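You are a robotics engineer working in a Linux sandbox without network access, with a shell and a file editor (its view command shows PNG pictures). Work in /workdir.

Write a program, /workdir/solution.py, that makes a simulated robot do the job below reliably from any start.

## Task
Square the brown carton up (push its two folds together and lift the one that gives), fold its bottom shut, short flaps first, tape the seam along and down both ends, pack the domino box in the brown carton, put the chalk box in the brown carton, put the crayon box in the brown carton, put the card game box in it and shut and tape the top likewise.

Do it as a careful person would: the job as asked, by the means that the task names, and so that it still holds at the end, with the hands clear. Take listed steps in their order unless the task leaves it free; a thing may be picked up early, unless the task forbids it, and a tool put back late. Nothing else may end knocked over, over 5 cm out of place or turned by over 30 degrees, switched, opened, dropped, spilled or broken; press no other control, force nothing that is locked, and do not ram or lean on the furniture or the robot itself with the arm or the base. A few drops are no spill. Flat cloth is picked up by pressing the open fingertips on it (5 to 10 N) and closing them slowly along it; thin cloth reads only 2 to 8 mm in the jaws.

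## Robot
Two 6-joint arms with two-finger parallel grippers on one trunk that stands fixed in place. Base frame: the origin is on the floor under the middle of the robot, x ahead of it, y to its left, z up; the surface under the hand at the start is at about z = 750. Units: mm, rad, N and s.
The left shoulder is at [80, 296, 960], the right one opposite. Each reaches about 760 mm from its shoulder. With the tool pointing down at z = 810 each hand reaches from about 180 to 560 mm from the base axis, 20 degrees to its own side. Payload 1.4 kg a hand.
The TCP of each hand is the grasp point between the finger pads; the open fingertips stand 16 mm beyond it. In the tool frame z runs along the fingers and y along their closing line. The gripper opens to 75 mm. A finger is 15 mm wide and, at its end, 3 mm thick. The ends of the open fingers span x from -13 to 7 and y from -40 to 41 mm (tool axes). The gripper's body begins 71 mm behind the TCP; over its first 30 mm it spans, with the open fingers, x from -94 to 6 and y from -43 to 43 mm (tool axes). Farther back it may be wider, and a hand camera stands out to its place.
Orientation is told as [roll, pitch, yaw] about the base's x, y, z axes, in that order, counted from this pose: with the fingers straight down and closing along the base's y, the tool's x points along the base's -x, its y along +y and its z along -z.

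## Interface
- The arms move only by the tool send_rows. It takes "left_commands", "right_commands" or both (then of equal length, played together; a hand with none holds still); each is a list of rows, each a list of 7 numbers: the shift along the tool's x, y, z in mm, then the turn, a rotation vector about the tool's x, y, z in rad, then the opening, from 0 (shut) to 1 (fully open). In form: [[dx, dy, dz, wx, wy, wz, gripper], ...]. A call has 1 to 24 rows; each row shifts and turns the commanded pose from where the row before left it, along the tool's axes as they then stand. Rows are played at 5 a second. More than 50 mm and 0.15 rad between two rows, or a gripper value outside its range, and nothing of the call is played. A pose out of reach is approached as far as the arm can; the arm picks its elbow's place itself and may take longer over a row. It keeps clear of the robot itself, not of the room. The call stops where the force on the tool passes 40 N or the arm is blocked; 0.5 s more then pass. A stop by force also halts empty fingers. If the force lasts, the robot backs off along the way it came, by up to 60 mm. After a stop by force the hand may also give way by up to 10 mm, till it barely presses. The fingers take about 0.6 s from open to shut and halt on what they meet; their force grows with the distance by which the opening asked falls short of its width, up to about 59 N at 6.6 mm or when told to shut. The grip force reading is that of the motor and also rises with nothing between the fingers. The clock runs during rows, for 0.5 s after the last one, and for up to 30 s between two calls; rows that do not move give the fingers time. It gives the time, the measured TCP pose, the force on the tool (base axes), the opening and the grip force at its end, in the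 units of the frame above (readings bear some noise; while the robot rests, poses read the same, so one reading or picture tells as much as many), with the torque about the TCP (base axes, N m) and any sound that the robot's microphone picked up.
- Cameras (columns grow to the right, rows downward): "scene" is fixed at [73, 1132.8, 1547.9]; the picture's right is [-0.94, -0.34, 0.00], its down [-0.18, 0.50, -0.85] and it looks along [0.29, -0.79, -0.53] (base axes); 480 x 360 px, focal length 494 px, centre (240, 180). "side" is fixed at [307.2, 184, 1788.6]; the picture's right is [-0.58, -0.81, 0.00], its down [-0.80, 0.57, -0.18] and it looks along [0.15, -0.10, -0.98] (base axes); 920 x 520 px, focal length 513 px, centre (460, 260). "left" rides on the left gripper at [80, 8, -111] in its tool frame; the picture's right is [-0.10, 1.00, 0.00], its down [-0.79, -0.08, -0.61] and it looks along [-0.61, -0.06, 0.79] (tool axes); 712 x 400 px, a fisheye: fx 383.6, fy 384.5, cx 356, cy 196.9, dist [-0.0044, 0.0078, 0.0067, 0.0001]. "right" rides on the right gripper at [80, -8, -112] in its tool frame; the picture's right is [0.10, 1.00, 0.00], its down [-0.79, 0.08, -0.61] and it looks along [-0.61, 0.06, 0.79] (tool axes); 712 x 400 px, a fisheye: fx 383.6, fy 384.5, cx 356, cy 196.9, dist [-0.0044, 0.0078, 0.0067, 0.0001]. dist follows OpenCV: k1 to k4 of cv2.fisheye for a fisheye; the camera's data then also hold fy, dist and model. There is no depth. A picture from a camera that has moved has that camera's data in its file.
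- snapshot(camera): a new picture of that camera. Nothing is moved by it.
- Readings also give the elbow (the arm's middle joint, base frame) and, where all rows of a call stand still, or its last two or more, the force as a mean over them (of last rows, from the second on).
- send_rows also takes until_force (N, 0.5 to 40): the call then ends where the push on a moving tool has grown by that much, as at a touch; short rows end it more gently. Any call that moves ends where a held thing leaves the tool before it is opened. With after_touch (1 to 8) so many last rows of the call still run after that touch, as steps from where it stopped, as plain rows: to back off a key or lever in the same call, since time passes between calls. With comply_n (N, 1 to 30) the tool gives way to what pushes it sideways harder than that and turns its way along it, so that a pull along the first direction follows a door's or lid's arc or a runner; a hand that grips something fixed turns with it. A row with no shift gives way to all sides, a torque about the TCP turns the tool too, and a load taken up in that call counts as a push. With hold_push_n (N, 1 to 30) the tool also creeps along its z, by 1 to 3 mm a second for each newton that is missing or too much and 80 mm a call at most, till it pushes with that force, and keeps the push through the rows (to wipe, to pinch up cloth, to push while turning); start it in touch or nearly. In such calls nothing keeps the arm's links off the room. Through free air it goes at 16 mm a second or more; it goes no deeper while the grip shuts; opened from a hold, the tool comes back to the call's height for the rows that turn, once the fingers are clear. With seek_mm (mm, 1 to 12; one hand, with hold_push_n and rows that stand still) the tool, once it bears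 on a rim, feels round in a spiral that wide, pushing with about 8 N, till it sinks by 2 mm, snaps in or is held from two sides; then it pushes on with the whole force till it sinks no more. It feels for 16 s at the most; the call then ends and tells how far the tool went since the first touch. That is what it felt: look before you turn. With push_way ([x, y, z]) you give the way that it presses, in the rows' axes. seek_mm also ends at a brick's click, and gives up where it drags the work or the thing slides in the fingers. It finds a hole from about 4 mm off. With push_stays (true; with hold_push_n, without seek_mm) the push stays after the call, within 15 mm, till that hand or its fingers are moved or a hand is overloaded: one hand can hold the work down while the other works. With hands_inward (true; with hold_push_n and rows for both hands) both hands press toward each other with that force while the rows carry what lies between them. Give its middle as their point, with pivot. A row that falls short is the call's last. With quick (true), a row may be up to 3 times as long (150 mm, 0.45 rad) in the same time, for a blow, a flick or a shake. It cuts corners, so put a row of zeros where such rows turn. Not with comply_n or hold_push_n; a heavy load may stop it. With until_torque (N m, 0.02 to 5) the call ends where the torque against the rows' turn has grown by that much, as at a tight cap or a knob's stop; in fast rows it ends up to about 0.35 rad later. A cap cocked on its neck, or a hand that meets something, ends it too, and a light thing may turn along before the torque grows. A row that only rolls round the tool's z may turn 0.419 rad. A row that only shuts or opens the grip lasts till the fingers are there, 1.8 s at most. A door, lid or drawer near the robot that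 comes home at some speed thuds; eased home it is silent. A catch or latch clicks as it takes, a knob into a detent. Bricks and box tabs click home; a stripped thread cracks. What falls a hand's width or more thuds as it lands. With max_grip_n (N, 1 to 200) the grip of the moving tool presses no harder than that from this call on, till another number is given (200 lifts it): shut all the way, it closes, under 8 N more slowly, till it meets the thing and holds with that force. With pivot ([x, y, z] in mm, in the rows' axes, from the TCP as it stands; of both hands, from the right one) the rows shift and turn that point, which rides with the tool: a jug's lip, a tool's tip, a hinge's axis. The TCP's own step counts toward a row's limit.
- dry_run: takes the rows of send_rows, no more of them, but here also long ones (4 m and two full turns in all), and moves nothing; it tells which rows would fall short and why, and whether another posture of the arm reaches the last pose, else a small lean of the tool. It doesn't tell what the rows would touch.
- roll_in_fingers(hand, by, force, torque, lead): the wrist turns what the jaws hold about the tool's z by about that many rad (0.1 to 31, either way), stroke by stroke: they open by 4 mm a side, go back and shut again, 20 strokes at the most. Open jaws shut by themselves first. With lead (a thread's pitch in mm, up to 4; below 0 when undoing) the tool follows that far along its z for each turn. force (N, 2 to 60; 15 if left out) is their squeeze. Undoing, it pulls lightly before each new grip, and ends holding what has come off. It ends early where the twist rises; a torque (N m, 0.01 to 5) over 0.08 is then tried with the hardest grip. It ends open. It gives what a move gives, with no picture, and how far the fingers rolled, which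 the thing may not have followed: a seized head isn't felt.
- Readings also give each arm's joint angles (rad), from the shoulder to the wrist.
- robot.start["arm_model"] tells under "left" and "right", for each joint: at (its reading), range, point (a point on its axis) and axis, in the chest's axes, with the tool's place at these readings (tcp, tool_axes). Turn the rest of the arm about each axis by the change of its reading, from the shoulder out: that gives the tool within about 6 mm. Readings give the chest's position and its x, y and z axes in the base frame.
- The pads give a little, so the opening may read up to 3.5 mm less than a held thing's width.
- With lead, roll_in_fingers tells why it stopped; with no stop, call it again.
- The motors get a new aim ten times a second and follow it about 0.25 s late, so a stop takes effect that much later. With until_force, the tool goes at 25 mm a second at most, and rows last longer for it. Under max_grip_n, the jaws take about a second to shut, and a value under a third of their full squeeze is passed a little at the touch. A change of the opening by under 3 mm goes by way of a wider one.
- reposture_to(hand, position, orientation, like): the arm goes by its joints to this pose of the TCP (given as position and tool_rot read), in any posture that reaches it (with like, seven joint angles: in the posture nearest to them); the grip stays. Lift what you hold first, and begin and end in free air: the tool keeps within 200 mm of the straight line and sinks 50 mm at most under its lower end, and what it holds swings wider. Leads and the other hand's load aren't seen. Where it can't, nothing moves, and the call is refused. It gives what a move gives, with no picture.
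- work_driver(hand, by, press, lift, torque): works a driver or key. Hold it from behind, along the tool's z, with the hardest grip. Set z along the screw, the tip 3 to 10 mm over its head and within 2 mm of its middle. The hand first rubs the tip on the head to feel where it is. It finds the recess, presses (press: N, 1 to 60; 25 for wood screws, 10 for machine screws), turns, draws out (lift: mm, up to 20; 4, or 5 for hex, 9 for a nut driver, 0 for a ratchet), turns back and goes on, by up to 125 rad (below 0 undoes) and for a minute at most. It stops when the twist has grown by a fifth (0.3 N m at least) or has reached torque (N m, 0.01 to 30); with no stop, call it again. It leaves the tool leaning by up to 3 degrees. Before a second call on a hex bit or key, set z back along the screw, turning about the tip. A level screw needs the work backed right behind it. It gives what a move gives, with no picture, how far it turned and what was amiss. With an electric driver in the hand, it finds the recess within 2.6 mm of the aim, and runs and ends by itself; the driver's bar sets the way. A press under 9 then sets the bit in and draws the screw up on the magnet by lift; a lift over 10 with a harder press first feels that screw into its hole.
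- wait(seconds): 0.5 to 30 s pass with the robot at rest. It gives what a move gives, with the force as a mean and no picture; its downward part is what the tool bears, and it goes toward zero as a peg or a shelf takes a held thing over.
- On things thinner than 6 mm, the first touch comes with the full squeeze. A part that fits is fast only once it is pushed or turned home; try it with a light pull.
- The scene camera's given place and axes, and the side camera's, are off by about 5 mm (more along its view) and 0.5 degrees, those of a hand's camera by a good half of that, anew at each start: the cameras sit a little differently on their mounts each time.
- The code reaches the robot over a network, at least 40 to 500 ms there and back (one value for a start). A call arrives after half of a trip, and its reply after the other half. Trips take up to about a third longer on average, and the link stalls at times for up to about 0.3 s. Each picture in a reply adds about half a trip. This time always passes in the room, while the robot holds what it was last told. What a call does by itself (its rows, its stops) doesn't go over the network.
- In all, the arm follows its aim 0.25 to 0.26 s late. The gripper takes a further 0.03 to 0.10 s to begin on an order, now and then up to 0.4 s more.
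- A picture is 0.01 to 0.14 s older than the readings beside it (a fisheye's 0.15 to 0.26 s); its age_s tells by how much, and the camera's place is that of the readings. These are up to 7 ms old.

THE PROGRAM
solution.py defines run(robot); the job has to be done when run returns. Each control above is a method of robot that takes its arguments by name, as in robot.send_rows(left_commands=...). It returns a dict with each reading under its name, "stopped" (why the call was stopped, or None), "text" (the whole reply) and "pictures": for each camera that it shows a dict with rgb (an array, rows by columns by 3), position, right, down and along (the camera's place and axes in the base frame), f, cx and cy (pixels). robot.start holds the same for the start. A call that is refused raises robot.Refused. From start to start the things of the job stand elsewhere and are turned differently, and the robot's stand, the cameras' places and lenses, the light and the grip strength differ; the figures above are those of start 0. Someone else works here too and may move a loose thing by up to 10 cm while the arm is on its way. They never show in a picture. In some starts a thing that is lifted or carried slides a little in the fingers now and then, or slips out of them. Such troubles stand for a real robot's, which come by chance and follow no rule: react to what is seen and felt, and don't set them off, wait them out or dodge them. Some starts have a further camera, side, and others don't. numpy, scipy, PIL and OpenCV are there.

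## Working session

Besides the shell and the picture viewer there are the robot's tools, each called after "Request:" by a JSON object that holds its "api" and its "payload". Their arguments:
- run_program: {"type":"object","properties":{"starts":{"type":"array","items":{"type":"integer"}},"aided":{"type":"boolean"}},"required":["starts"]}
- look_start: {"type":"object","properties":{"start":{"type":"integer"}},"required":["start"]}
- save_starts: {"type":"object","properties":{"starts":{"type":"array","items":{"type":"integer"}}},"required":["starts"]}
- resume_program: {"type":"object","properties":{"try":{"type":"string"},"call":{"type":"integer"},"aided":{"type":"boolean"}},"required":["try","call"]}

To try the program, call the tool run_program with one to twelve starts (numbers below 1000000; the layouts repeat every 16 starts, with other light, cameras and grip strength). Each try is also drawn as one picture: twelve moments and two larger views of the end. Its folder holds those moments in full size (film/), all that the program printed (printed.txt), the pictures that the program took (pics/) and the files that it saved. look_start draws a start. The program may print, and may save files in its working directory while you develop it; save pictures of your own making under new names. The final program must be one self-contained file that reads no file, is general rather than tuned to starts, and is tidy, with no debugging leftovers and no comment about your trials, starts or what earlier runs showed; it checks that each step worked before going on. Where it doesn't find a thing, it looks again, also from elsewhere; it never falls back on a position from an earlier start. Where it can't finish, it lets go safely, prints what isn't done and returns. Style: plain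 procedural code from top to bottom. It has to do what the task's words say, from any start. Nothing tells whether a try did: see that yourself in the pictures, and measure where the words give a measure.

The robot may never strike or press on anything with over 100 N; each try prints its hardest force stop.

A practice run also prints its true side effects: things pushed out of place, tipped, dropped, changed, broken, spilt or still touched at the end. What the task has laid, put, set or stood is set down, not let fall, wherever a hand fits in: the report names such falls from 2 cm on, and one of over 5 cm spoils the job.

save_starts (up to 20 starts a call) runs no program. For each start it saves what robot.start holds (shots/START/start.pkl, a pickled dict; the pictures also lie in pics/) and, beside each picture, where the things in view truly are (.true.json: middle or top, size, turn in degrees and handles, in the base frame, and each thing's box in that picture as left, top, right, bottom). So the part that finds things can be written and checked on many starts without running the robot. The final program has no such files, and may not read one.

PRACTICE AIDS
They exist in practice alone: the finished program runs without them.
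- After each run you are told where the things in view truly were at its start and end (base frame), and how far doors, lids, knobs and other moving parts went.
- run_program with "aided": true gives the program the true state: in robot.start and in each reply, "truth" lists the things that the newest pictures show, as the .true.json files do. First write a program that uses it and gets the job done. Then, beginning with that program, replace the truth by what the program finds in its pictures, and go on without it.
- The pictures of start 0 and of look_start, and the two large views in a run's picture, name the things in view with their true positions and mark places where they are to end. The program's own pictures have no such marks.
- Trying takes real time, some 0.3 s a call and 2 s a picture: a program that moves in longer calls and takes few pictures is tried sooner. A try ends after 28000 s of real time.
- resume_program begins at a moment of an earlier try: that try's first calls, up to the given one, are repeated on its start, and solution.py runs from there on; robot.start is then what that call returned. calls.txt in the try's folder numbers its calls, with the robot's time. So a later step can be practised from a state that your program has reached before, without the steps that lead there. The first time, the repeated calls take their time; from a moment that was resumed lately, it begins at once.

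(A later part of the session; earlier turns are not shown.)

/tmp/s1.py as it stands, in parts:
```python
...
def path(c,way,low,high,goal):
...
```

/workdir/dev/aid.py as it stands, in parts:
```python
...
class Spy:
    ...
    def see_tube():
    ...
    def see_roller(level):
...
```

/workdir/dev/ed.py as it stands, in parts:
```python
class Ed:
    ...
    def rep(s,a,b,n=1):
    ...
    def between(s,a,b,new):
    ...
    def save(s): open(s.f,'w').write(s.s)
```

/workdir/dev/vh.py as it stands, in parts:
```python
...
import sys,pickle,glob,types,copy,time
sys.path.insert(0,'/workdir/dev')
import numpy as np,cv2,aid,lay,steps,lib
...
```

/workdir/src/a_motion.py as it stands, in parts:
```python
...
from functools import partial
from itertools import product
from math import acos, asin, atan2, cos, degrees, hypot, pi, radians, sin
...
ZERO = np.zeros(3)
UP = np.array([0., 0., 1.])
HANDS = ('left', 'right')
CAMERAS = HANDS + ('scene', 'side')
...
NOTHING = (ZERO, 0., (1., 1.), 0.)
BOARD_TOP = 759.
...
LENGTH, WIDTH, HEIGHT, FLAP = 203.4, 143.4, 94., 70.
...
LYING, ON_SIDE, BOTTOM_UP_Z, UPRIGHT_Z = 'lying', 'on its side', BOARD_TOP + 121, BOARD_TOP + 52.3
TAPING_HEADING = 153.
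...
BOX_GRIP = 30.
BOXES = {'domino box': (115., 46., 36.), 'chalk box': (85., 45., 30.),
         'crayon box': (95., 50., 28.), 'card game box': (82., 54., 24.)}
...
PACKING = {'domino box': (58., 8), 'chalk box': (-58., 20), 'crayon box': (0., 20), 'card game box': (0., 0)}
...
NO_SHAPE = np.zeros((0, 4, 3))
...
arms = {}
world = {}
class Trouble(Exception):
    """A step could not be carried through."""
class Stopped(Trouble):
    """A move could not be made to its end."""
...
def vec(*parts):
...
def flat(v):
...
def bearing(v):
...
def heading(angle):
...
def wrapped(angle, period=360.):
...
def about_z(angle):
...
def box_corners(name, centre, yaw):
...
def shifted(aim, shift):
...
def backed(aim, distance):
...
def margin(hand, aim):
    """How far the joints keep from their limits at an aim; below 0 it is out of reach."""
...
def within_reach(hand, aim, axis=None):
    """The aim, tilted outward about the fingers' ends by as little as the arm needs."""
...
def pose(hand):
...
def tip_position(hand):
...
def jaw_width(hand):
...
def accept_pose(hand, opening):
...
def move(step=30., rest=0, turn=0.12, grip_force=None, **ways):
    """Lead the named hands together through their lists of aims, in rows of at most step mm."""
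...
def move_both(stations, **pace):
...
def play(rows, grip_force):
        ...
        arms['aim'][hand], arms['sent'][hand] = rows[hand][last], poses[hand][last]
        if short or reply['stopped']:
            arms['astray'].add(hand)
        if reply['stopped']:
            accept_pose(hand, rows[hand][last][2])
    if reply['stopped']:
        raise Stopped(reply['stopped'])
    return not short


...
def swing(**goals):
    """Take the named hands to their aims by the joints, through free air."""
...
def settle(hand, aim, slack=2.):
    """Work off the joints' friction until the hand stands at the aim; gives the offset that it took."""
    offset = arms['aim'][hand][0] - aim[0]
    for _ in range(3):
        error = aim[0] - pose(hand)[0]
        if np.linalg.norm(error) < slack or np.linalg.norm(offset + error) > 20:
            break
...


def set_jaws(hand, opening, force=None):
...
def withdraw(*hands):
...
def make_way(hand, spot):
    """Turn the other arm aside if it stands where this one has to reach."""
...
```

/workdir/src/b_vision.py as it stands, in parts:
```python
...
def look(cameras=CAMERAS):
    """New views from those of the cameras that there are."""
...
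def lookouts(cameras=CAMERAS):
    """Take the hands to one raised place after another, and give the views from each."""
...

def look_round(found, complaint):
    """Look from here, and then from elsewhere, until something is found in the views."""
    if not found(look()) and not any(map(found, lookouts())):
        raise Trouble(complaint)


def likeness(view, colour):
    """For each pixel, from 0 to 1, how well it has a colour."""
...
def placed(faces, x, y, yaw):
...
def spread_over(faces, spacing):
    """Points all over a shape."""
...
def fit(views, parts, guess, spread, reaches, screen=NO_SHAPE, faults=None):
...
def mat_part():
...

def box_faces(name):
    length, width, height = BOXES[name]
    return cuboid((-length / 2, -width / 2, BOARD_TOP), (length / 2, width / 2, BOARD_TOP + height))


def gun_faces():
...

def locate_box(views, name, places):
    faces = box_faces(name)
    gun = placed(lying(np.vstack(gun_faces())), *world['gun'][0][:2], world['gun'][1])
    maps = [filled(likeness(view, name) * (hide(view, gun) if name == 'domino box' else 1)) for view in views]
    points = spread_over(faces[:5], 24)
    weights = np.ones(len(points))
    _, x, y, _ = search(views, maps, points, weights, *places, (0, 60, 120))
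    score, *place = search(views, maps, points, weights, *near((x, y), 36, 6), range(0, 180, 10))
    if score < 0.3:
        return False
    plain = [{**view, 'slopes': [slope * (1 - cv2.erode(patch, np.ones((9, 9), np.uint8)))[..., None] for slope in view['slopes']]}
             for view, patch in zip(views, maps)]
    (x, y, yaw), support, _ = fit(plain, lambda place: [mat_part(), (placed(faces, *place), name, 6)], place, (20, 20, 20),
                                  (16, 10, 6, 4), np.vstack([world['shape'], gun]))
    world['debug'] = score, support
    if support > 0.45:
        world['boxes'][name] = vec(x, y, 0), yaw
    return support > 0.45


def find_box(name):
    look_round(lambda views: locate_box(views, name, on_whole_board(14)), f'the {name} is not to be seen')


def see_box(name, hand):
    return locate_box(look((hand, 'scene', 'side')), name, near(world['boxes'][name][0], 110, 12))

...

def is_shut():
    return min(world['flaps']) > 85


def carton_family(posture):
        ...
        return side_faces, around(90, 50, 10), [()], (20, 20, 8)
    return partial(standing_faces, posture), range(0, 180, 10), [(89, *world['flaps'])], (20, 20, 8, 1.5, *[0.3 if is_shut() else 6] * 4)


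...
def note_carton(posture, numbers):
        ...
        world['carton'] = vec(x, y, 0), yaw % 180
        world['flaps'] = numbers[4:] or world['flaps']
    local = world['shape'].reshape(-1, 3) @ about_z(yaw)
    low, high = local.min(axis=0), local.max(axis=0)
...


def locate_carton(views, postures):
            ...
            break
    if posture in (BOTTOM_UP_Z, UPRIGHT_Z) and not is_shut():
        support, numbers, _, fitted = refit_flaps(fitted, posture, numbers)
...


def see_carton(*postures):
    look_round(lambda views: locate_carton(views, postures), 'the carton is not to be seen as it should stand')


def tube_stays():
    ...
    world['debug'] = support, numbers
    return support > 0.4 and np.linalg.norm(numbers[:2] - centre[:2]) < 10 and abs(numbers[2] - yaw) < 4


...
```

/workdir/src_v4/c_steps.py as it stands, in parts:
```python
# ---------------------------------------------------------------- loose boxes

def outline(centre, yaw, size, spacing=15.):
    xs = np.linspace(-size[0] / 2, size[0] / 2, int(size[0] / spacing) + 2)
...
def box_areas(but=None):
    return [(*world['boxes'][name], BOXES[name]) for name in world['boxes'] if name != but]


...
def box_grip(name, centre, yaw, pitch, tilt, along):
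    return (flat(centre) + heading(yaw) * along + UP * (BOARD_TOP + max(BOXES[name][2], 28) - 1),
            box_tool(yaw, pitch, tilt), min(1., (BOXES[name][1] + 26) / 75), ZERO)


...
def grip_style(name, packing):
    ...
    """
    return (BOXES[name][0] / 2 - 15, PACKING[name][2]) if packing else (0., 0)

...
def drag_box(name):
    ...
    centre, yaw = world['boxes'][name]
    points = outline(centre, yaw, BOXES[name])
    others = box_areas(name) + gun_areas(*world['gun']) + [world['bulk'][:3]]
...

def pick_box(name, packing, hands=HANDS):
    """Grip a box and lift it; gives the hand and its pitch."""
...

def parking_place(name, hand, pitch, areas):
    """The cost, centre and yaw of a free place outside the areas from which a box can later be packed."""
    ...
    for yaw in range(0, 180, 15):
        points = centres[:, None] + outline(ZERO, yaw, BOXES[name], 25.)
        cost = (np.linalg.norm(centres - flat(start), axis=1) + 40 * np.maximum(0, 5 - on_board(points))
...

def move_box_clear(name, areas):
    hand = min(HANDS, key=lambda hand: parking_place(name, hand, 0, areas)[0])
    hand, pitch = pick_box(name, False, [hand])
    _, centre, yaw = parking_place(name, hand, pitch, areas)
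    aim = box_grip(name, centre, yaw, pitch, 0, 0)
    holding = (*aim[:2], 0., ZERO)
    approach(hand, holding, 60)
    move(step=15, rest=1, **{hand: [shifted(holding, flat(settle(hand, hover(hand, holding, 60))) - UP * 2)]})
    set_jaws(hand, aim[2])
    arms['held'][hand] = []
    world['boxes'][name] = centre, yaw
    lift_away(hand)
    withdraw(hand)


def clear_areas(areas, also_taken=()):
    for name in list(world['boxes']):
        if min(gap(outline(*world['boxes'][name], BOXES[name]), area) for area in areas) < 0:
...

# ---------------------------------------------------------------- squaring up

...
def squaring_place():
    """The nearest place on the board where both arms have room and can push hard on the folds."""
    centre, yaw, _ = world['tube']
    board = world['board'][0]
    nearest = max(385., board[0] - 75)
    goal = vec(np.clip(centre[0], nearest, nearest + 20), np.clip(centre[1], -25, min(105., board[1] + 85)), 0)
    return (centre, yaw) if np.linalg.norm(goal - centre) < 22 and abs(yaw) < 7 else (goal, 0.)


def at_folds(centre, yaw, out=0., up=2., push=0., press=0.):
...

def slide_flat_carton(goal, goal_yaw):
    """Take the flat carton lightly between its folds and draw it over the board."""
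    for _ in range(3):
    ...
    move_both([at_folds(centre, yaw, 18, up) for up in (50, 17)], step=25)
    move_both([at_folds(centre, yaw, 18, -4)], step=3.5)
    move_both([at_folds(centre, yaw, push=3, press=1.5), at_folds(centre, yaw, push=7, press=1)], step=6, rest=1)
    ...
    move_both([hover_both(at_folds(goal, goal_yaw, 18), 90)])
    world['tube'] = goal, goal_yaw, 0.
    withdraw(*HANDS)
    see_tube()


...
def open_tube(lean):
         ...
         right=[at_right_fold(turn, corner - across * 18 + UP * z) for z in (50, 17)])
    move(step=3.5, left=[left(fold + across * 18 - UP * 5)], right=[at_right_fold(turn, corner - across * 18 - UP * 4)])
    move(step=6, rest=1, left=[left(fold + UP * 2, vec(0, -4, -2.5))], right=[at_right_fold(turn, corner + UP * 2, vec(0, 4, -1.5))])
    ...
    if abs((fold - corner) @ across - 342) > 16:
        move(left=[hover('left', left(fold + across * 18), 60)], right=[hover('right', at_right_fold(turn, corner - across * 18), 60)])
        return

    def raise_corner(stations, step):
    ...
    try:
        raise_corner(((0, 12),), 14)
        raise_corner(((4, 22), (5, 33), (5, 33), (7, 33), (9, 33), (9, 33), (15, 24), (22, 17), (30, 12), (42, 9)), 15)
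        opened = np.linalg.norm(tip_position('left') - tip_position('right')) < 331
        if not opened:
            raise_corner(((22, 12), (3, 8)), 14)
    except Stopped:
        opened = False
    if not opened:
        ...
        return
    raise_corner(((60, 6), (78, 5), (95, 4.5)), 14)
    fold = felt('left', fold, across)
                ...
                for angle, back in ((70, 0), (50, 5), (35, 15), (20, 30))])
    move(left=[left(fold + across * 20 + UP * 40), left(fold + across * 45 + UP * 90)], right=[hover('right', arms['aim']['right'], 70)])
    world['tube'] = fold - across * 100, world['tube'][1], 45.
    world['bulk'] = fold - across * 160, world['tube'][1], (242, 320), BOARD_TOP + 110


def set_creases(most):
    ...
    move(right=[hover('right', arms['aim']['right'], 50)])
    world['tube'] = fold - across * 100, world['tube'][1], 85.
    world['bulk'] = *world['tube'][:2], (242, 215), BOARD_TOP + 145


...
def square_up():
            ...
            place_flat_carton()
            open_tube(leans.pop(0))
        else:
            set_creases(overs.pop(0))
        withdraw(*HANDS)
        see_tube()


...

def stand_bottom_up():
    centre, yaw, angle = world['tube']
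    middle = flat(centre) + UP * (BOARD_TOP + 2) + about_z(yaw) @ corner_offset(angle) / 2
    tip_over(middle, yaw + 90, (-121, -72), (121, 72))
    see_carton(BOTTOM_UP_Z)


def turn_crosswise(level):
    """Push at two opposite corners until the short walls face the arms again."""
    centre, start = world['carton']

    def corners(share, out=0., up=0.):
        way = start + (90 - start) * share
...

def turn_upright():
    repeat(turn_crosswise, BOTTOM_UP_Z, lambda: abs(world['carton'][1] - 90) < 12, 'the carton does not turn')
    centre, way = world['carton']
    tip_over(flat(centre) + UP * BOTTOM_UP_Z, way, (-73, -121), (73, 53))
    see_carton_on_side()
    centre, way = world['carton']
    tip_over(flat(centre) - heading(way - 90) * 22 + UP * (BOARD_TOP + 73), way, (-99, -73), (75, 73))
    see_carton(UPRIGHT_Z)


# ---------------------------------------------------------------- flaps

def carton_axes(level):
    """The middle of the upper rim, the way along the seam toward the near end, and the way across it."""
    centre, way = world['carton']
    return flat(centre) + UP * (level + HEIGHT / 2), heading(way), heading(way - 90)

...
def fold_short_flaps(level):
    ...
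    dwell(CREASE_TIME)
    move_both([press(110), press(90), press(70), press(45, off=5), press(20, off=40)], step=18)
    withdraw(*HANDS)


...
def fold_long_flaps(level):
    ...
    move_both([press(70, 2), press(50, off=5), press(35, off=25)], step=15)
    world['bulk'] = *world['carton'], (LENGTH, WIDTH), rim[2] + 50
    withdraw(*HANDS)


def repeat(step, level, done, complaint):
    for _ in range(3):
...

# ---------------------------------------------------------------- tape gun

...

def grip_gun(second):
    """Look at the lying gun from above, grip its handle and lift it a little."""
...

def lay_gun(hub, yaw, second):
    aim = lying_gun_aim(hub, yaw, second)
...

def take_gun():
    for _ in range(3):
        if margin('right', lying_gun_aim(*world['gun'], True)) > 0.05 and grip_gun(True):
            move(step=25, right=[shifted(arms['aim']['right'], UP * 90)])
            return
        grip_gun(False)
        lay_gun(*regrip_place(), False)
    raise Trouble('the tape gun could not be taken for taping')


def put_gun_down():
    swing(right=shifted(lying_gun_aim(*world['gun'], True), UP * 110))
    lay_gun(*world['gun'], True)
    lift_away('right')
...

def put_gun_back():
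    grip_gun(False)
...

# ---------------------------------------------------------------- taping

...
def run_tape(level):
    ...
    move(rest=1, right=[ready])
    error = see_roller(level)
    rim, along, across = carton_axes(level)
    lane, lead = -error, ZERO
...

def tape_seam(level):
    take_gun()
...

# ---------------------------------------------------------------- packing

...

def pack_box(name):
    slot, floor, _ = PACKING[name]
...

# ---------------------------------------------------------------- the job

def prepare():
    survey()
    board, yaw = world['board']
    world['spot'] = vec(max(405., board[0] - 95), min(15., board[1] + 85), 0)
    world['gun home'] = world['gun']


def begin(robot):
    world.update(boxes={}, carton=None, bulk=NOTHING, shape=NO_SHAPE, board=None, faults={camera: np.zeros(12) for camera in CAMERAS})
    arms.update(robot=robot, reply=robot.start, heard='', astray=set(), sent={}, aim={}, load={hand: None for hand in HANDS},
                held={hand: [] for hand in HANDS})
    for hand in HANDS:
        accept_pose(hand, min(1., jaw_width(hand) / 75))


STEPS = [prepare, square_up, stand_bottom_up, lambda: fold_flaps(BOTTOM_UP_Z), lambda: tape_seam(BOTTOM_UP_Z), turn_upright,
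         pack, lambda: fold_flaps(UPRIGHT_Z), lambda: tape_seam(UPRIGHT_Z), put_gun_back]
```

```bash
cd /workdir; cat > /tmp/e2.py <<'P'
import sys; sys.path.insert(0,'/workdir/dev')
from ed import Ed
e=Ed('src/a_motion.py')
e.rep("""        if short or reply['stopped']:
            arms['astray'].add(hand)
        if reply['stopped']:
            accept_pose(hand, rows[hand][last][2])
    if reply['stopped']:
        raise""","""        if reply['stopped']:
            accept_pose(hand, rows[hand][last][2])
    if short or reply['stopped']:
        arms['astray'] = set(HANDS)
    if reply['stopped']:
        raise""")
e.save()
e=Ed('src/b_vision.py')
e.rep("""def box_faces(name):
    length, width, height = BOXES[name]
""","""def box_faces(length, width, height):
""")
e.between('def locate_box','def find_box','''def locate_box(views, name, places):
    """Find a box among some places, lying flat or, as it may after a fall, on its side."""
    length, width, height = BOXES[name]
    gun = placed(lying(np.vstack(gun_faces())), *world['gun'][0][:2], world['gun'][1])
    maps = [filled(likeness(view, name) * (hide(view, gun) if name == 'domino box' else 1)) for view in views]
    points = spread_over(box_faces(length, width, height)[:5], 24)
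    weights = np.ones(len(points))
    _, x, y, _ = search(views, maps, points, weights, *places, (0, 60, 120))
    score, *guess = search(views, maps, points, weights, *near((x, y), 36, 6), range(0, 180, 10))
    if score < 0.3:
        return False
    plain = [{**view, 'slopes': [slope * (1 - cv2.erode(patch, np.ones((9, 9), np.uint8)))[..., None] for slope in view['slopes']]}
             for view, patch in zip(views, maps)]
    trials = []
    for size, doubt in (((length, width, height), 0.), ((length, height, width), 0.12)):
        place, support, _ = fit(list(plain), lambda place: [mat_part(), (placed(box_faces(*size), *place), name, 6)], guess,
                                (20, 20, 20), (16, 10, 6, 4), np.vstack([world['shape'], gun]))
        trials.append((support - doubt, size, *place))
    support, size, x, y, yaw = max(trials)
    world['debug'] = score, [trial[0] for trial in trials]
    if support > 0.45:
        world['boxes'][name], world['sizes'][name] = (vec(x, y, 0), yaw), size
    return support > 0.45


''')
e.rep("""def is_shut():
    return min(world['flaps']) > 85
""","""def is_shut(level):
    return min(world['flaps'][level]) > 85
""")
e.rep("""    return partial(standing_faces, posture), range(0, 180, 10), [(89, *world['flaps'])], (20, 20, 8, 1.5, *[0.3 if is_shut() else 6] * 4)
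""","""    flap_spread = [0.3 if is_shut(posture) else 6] * 4
    return partial(standing_faces, posture), range(0, 180, 10), [(89, *world['flaps'][posture])], (20, 20, 8, 1.5, *flap_spread)
""")
e.rep("""        world['flaps'] = numbers[4:] or world['flaps']
""","""        world['flaps'][posture] = numbers[4:]
""")
e.rep("if posture in (BOTTOM_UP_Z, UPRIGHT_Z) and not is_shut():","if posture in (BOTTOM_UP_Z, UPRIGHT_Z) and not is_shut(posture):")
e.rep('''def look_round(found, complaint):
    """Look from here, and then from elsewhere, until something is found in the views."""
    if not found(look()) and not any(map(found, lookouts())):
        raise Trouble(complaint)
''','''def look_round(found, complaint):
    """Look from here, and then from elsewhere, until something is found in the views; gives these views."""
    for views in chain([look()], lookouts()):
        if found(views):
            return views
    raise Trouble(complaint)
''')
e.rep("""    look_round(lambda views: locate_carton(views, postures)""","""    return look_round(lambda views: locate_carton(views, postures)""")
e.rep("return support > 0.4 and np.linalg.norm(numbers","return support > 0.3 and np.linalg.norm(numbers")
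e.save()
e=Ed('src/a_motion.py'); e.rep("from itertools import product","from itertools import chain, product"); e.save()

e=Ed('src/c_steps.py')
e.rep("""# ---------------------------------------------------------------- loose boxes

""",'''# ---------------------------------------------------------------- setbacks

def back_off():
    """Take both hands up and away from the work, and put what they still hold back where they took it."""
    for hand in HANDS:
        if jaw_width(hand) < 12 or not len(arms['held'][hand]):
            arms['load'][hand], arms['held'][hand] = None, []
            with suppress(Stopped):
                set_jaws(hand, min(1., jaw_width(hand) / 75 + 0.25))
    for hand in HANDS:
        aim = arms['aim'][hand]
        if aim[0][2] < 1000:
            with suppress(Stopped):
                move(step=15, **{hand: [backed(aim, 25), hover(hand, backed(aim, 25), max(50., world['bulk'][3] + 30 - aim[0][2]))]})
    if arms['load']['right']:
        put_gun_down()
    for hand in HANDS:
        if len(arms['held'][hand]):
            set_box_down(hand, arms['source'][hand])
    withdraw(*HANDS)


def attempt(step, *details):
    """Carry out a step; if it is cut short, get clear so that it can be tried again."""
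    try:
        step(*details)
    except Stopped:
        back_off()


# ---------------------------------------------------------------- loose boxes

''')
e.rep("return [(*world['boxes'][name], BOXES[name]) for name","return [(*world['boxes'][name], world['sizes'][name]) for name")
e.rep("""    return (flat(centre) + heading(yaw) * along + UP * (BOARD_TOP + max(BOXES[name][2], 28) - 1),
            box_tool(yaw, pitch, tilt), min(1., (BOXES[name][1] + 26) / 75), ZERO)
""","""    _, width, height = world['sizes'][name]
    return (flat(centre) + heading(yaw) * along + UP * (BOARD_TOP + max(height, 28) - 1),
            box_tool(yaw, pitch, tilt), min(1., (width + 26) / 75), ZERO)
""")
e.rep("PACKING[name][2])","PACKING[name][1])")
e.rep("points = outline(centre, yaw, BOXES[name])","points = outline(centre, yaw, world['sizes'][name])")
e.rep("outline(ZERO, yaw, BOXES[name], 25.)","outline(ZERO, yaw, world['sizes'][name], 25.)")
e.between('def pick_box','def parking_place','''def box_stays(name, hand, slack):
    expected = world['boxes'][name][0]
    return see_box(name, hand) and np.linalg.norm(world['boxes'][name][0] - expected) < slack


def holds_box(name, hand):
    return -6 < jaw_width(hand) - world['sizes'][name][1] < 4


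def grip_box(name, hand, attitude, along):
    """Come down on a box, looking on the way whether it still lies there, and lift it; gives whether that worked."""
    def grip():
        centre, yaw = world['boxes'][name]
        return box_grip(name, centre, attitude[0] + wrapped(yaw - attitude[0], 180), *attitude[1:], along)

    approach(hand, grip(), 100)
    if not box_stays(name, hand, 30) or margin(hand, grip()) < 0 or hand_room(grip(), world['bulk'], name) < -10:
        return False
    above = hover(hand, grip(), 40)
    move(**{hand: [above]})
    offset = flat(settle(hand, above))
    if not box_stays(name, hand, 7):
        return False
    aim = arms['source'][hand] = grip()
    move(step=15, rest=1, **{hand: [shifted(aim, offset)]})
    if (pose(hand)[0] - aim[0])[2] > 14:
        return False
    settle(hand, aim, 4.)
    set_jaws(hand, 0., BOX_GRIP)
    if not holds_box(name, hand):
        set_jaws(hand, 1.)
        return False
    arms['held'][hand] = (box_corners(name, *world['boxes'][name]) - aim[0]) @ aim[1]
    move(step=20, **{hand: [hover(hand, (*aim[:2], 0., ZERO), 55)]})
    if not holds_box(name, hand):
        raise Stopped(f'the {name} has slipped')
    return True


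def pick_box(name, packing, hands=HANDS):
    """Grip a box and lift it; gives the hand and its pitch."""
    for _ in range(6):
        choice = (choose_grip(name, *world['boxes'][name], packing, hands, world['bulk'])
                  or choose_grip(name, *world['boxes'][name], packing, HANDS, world['bulk']))
        if choice is None:
            drag_box(name)
        else:
            _, hand, attitude = choice
            if grip_box(name, hand, attitude, grip_style(name, packing)[0]):
                return hand, attitude[1]
            lift_away(hand)
            withdraw(hand)
        find_box(name)
    raise Trouble(f'the {name} could not be gripped')


def set_box_down(hand, aim):
    holding = (*aim[:2], 0., ZERO)
    approach(hand, holding, 60)
    move(step=15, rest=1, **{hand: [shifted(holding, flat(settle(hand, hover(hand, holding, 60))) - UP * 2)]})
    arms['held'][hand] = []
    set_jaws(hand, aim[2])
    lift_away(hand)
    withdraw(hand)


''')
e.between('def move_box_clear','# ---------------------------------------------------------------- squaring','''def move_box_clear(name, areas):
    hand = min(HANDS, key=lambda hand: parking_place(name, hand, 0, areas)[0])
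    hand, pitch = pick_box(name, False, [hand])
    _, centre, yaw = parking_place(name, hand, pitch, areas)
    set_box_down(hand, box_grip(name, centre, yaw, pitch, 0, 0))


def clear_areas(areas, also_taken=()):
    """Move the boxes that lie in some areas out of them."""
    for name in BOXES:
        for slack in (0, 8, 16):
            if min(gap(outline(*world['boxes'][name], world['sizes'][name]), area) for area in areas) < -slack:
                attempt(move_box_clear, name, areas + list(also_taken))
                find_box(name)


''')
# flat carton
e.between('''    for _ in range(3):
        expected, yaw, _ = world['tube']
        swing(**hover_both(at_folds(expected''','''    move_both([at_folds(centre, yaw, 18, -4)], step=3.5)''','''    centre, yaw, _ = world['tube']
    swing(**hover_both(at_folds(centre, yaw, 18), 110))
    move_both([at_folds(centre, yaw, 18, 50)], step=25)
    if not tube_stays():
        raise Stopped('the carton has been moved')
    move_both([at_folds(centre, yaw, 18, 17)], step=25)
''')
e.rep("""    world['tube'] = goal, goal_yaw, 0.
    withdraw(*HANDS)
    see_tube()
""","""    world['tube'] = goal, goal_yaw, 0.
    withdraw(*HANDS)
""")
e.between('''    for _ in range(3):
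        expected = fold
''','''    move(step=3.5, left=[left(fold + across * 18 - UP * 5)]''','''    def lower_to(height):
        move(step=25, left=[left(fold + across * 18 + UP * height)], right=[at_right_fold(turn, corner - across * 18 + UP * height)])

    corner = fold + turn @ (corner_offset(world['tube'][2]) - vec(0, 200, 0)) * vec(1, 1, 0)
    swing(left=left(fold + across * 18 + UP * 110), right=at_right_fold(turn, corner - across * 18 + UP * 110))
    lower_to(50)
    if not tube_stays():
        raise Stopped('the carton has been moved')
    lower_to(17)
''')
e.rep("""        move(left=[hover('left', left(fold + across * 18), 60)], right=[hover('right', at_right_fold(turn, corner - across * 18), 60)])
        return
""","""        raise Stopped('the folds are not between the hands')
""")
e.between('''    try:
        raise_corner(((0, 12),), 14)''','''    raise_corner(((60, 6), (78, 5)''','''    raise_corner(((0, 12),), 14)
    raise_corner(((4, 22), (5, 33), (5, 33), (7, 33), (9, 33), (9, 33), (15, 24), (22, 17), (30, 12), (42, 9)), 15)
    if np.linalg.norm(tip_position('left') - tip_position('right')) > 331:
        raise_corner(((22, 12), (3, 8)), 14)
        lower_to(5)
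        raise Stopped('the fold does not give')
''')
e.rep("""hover('right', arms['aim']['right'], 70)])
    world['tube'] = fold - across * 100, world['tube'][1], 45.
    world['bulk'] = fold - across * 160, world['tube'][1], (242, 320), BOARD_TOP + 110
""","""hover('right', arms['aim']['right'], 70)])
    note_carton(LYING, [*(fold - across * 100)[:2], world['tube'][1], 50.])
    withdraw(*HANDS)
""")
e.rep("""    world['tube'] = fold - across * 100, world['tube'][1], 85.
    world['bulk'] = *world['tube'][:2], (242, 215), BOARD_TOP + 145
""","""    note_carton(LYING, [*(fold - across * 100)[:2], world['tube'][1], 85.])
    withdraw(*HANDS)
""")
e.rep("""        slide_flat_carton(goal, goal_yaw)
""","""        attempt(slide_flat_carton, goal, goal_yaw)
        see_carton(LYING)
""")
e.rep("""            open_tube(leans.pop(0))
        else:
            set_creases(overs.pop(0))
        withdraw(*HANDS)
        see_tube()
""","""            attempt(open_tube, leans.pop(0))
        else:
            attempt(set_creases, overs.pop(0))
        see_carton(LYING)
""")
e.between('def stand_bottom_up','def turn_crosswise','''def stand_bottom_up():
    for _ in range(3):
        square_up()
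        centre, yaw, angle = world['tube']
        attempt(tip_over, centre + UP * (BOARD_TOP + 2) + about_z(yaw) @ corner_offset(angle) / 2, yaw + 90, (-121, -72), (121, 72))
        see_carton(BOTTOM_UP_Z, LYING)
        if world['posture'] == BOTTOM_UP_Z:
            return
    raise Trouble('the carton does not stand')


''')
e.between('def turn_upright','# ---------------------------------------------------------------- flaps','''def turn_upright():
    repeat(turn_crosswise, BOTTOM_UP_Z, lambda: abs(world['carton'][1] - 90) / 12, 'the carton does not turn')
    for _ in range(5):
        centre, way = world['carton']
        if world['posture'] == BOTTOM_UP_Z:
            attempt(tip_over, centre + UP * BOTTOM_UP_Z, way, (-73, -121), (73, 53))
            see_carton(ON_SIDE, BOTTOM_UP_Z)
        else:
            attempt(tip_over, centre - heading(way - 90) * 22 + UP * (BOARD_TOP + 73), way, (-99, -73), (75, 73))
            see_carton(UPRIGHT_Z, ON_SIDE)
        if world['posture'] == UPRIGHT_Z:
            return
    raise Trouble('the carton does not stand upright')


''')
e.rep("""press(45, off=5), press(20, off=40)], step=18)
""","""press(45, off=5), press(20, off=40)], step=18)
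    world['flaps'][level] = [0., 87., 0., 87.]
""")
e.rep("""    world['bulk'] = *world['carton'], (LENGTH, WIDTH), rim[2] + 50
""","""    world['flaps'][level] = [53., 88., 53., 88.]
    world['bulk'] = *world['carton'], (LENGTH, WIDTH), rim[2] + 50
""")
e.between('def repeat(','# ---------------------------------------------------------------- tape gun','''def repeat(step, level, miss, complaint):
    """Do a step on the standing carton until it is seen to miss its goal by little enough, 1 being the usual bound."""
    for bound in (1., 1.3, 1.7):
        attempt(step, level)
        see_carton(level)
        if miss() < bound:
            return
    raise Trouble(complaint)


def fold_flaps(level):
    repeat(fold_short_flaps, level, lambda: (90 - min(world['flaps'][level][1::2])) / 18, 'the short flaps do not stay folded')
    repeat(turn_for_taping, level, lambda: max(abs(world['carton'][1] - TAPING_HEADING) / 6,
                                               np.linalg.norm(world['carton'][0] - world['spot']) / 18), 'the carton does not turn')
    repeat(fold_long_flaps, level, lambda: (55 - min(world['flaps'][level][::2])) / 17, 'the long flaps do not stay folded')


''')
e.between('def grip_gun','def lay_gun','''def gun_stays(slack):
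    expected = world['gun'][0]
    return see_gun() and np.linalg.norm(world['gun'][0] - expected) < slack


def grip_gun(second):
    """Look at the lying gun from above, grip its handle and lift it a little."""
    for _ in range(4):
        approach('right', lying_gun_aim(*world['gun'], False, 1.), 120)
        if gun_stays(30):
            aim = lying_gun_aim(*world['gun'], second, 0.75)
            swing(right=backed(aim, 90))
            move(right=[backed(aim, 45)])
            offset = flat(settle('right', backed(aim, 45)))
            if handle_stays():
                move(step=15, rest=2, right=[shifted(aim, offset - UP * 2)])
                set_jaws('right', 0., 200)
                if holds_gun():
                    world['gun home'] = world['gun home'] or world['gun']
                    bear_gun(second)
                    move(step=15, rest=1, right=[shifted(lying_gun_aim(*world['gun'], second), UP * 45)])
                    return
                set_jaws('right', 0.75)
            move(right=[backed(aim, 90)])
        lift_away('right')
        withdraw('right')
        find_gun()
    raise Trouble('the tape gun could not be gripped')


''')
e.between('def take_gun','def put_gun_down','''def take_gun():
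    """Take the gun as it is held for taping, after turning it on the board if the hand cannot get round it."""
    for _ in range(3):
        if margin('right', lying_gun_aim(*world['gun'], True)) > 0.05:
            grip_gun(True)
            move(step=25, right=[shifted(arms['aim']['right'], UP * 90)])
            return
        grip_gun(False)
        lay_gun(*regrip_place(), False)
    raise Trouble('the tape gun could not be taken for taping')


''')
e.between('def put_gun_back','# ---------------------------------------------------------------- taping','''def carry_gun_home():
    grip_gun(False)
    lay_gun(*world['gun home'], False)
    lift_away('right')
    withdraw('right')


def put_gun_back():
    hub, yaw = world['gun home']
    for _ in range(3):
        attempt(carry_gun_home)
        find_gun()
        if np.linalg.norm(world['gun'][0] - hub) < 25 and abs(wrapped(world['gun'][1] - yaw)) < 15:
            return
    raise Trouble('the tape gun does not lie in its place')


''')
e.rep("    error = see_roller(level)\n","    error = roller_error(look())\n")
e.between('def tape_seam','# ---------------------------------------------------------------- packing','''def apply_tape(level):
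    take_gun()
    swing(right=seam_aim(level, -160, 75, 80))
    run_tape(level)
    put_gun_down()


def is_taped(level):
    """Whether tape is seen along the seam and down both ends; the right hand goes to look at the far end."""
    world['flaps'][level] = [90.] * 4
    views = see_carton(level)
    rim, along, across = carton_axes(level)
    swing(right=within_reach('right', (rim - along * 190 - across * 120 + UP * 85, box_tool(bearing(-across) + 45), 1., ZERO)))
    views += look(('right',))
    withdraw('right')
    lanes = [rim + across * aside for aside in (-8, 0, 8)]
    stretches = [[lane + along * spot + UP * 5 for lane in lanes for spot in range(-90, 91, 15)]]
    stretches += [[lane + along * end * (LENGTH / 2 + 1) - UP * depth for lane in lanes for depth in (8, 14, 20)] for end in (1, -1)]
    world['debug'] = [colour_share(views, 'tape', np.array(points)) for points in stretches]
    return min(colour_share(views, 'tape', np.array(points)) for points in stretches) > 0.5


def tape_seam(level):
    for _ in range(3):
        attempt(apply_tape, level)
        if is_taped(level):
            return
        world['flaps'][level] = [53., 88., 53., 88.]
        see_carton(level)
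        find_gun()
    raise Trouble('the tape does not lie as it should')


''')
e.between('def pack_box','# ---------------------------------------------------------------- the job','''def put_in_carton(name):
    slot = PACKING[name][0]
    floor = 2 + sum(world['sizes'][other][2] for other in BOXES if other not in world['boxes'] and PACKING[other][0] == slot)
    hand, _ = pick_box(name, True)
    lift_away(hand)
    make_way(hand, world['carton'][0])
    aims = slot_aims(hand, slot, floor)
    swing(**{hand: aims[0]})
    offset = flat(settle(hand, aims[0]))
    move(step=15, **{hand: [shifted(aim, offset) for aim in aims[1:4]]})
    offset = flat(settle(hand, aims[3]))
    move(step=10, rest=1, **{hand: [shifted(aim, offset) for aim in aims[4:]]})
    offset = flat(settle(hand, aims[-1], 4.))
    opening = (world['sizes'][name][1] + 10) / 75
    arms['held'][hand] = []
    set_jaws(hand, opening)
    move(step=20, **{hand: [(*shifted(aim, offset)[:2], opening, ZERO) for aim in aims[-2::-1]]})


def is_packed(name):
    """Whether a box is seen in the carton, by the camera of the hand that is nearer."""
    rim, _, across = carton_axes(UPRIGHT_Z)
    hand = min(HANDS, key=lambda hand: np.linalg.norm(arms['aim'][hand][0] - rim))
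    make_way(hand, rim)
    swing(**{hand: within_reach(hand, (flat(rim) - across * 20 + UP * 1012, box_tool(bearing(-across)), 1., ZERO))})
    views = look((hand, 'side'))
    withdraw(hand)
    inside = outline(*world['carton'], (LENGTH - 20, WIDTH - 20), 8.) + UP * (BOARD_TOP + 35)
    world['debug'] = colour_share(views, name, inside)
    return colour_share(views, name, inside) > 0.04


def pack_box(name):
    for _ in range(4):
        attempt(put_in_carton, name)
        packed = is_packed(name)
        see_carton(UPRIGHT_Z)
        if packed:
            del world['boxes'][name]
            return
        find_box(name)
    raise Trouble(f'the {name} does not get into the carton')


''')
e.between('def prepare','','''def prepare():
    survey()
    board = world['board'][0]
    world['spot'] = vec(max(405., board[0] - 95), min(15., board[1] + 85), 0)


def begin(robot):
    world.update({'board': None, 'spot': vec(405, 0, 0), 'boxes': {}, 'sizes': dict(BOXES), 'gun home': None,
                  'tube': None, 'carton': None, 'bulk': NOTHING, 'shape': NO_SHAPE,
                  'flaps': {BOTTOM_UP_Z: [0.] * 4, UPRIGHT_Z: [0.] * 4}, 'faults': {camera: np.zeros(12) for camera in CAMERAS}})
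    arms.update(robot=robot, reply=robot.start, cameras=list(robot.start['pictures']), astray=set(), sent={}, aim={}, source={},
                load={hand: None for hand in HANDS}, held={hand: [] for hand in HANDS})
    for hand in HANDS:
        accept_pose(hand, min(1., jaw_width(hand) / 75))


JOB = [('find the things', prepare),
       ('square the carton up', stand_bottom_up),
       ('fold the bottom shut', partial(fold_flaps, BOTTOM_UP_Z)),
       ('tape the bottom', partial(tape_seam, BOTTOM_UP_Z)),
       ('turn the carton upright', turn_upright),
       *[(f'pack the {name}', partial(pack_box, name)) for name in BOXES],
       ('fold the top shut', partial(fold_flaps, UPRIGHT_Z)),
       ('tape the top', partial(tape_seam, UPRIGHT_Z)),
       ('put the tape gun back', put_gun_back)]


def run(robot):
    begin(robot)
    for number, (_, step) in enumerate(JOB):
        try:
            step()
        except (Trouble, robot.Refused) as trouble:
            with suppress(Trouble, robot.Refused):
                back_off()
            print(f'Gave up ({trouble}). Not done:', '; '.join(words for words, _ in JOB[number:]))
            return
    print('All steps are done.')
''')
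e.save()
P
python /tmp/e2.py; grep -n "BOXES\[" src/*.py | cut -c1-150
```

```text
src/b_vision.py:360:    length, width, height = BOXES[name]
src/c_steps.py:110:    return (BOXES[name][0] / 2 - 15, PACKING[name][1]) if packing else (0., 0)
```

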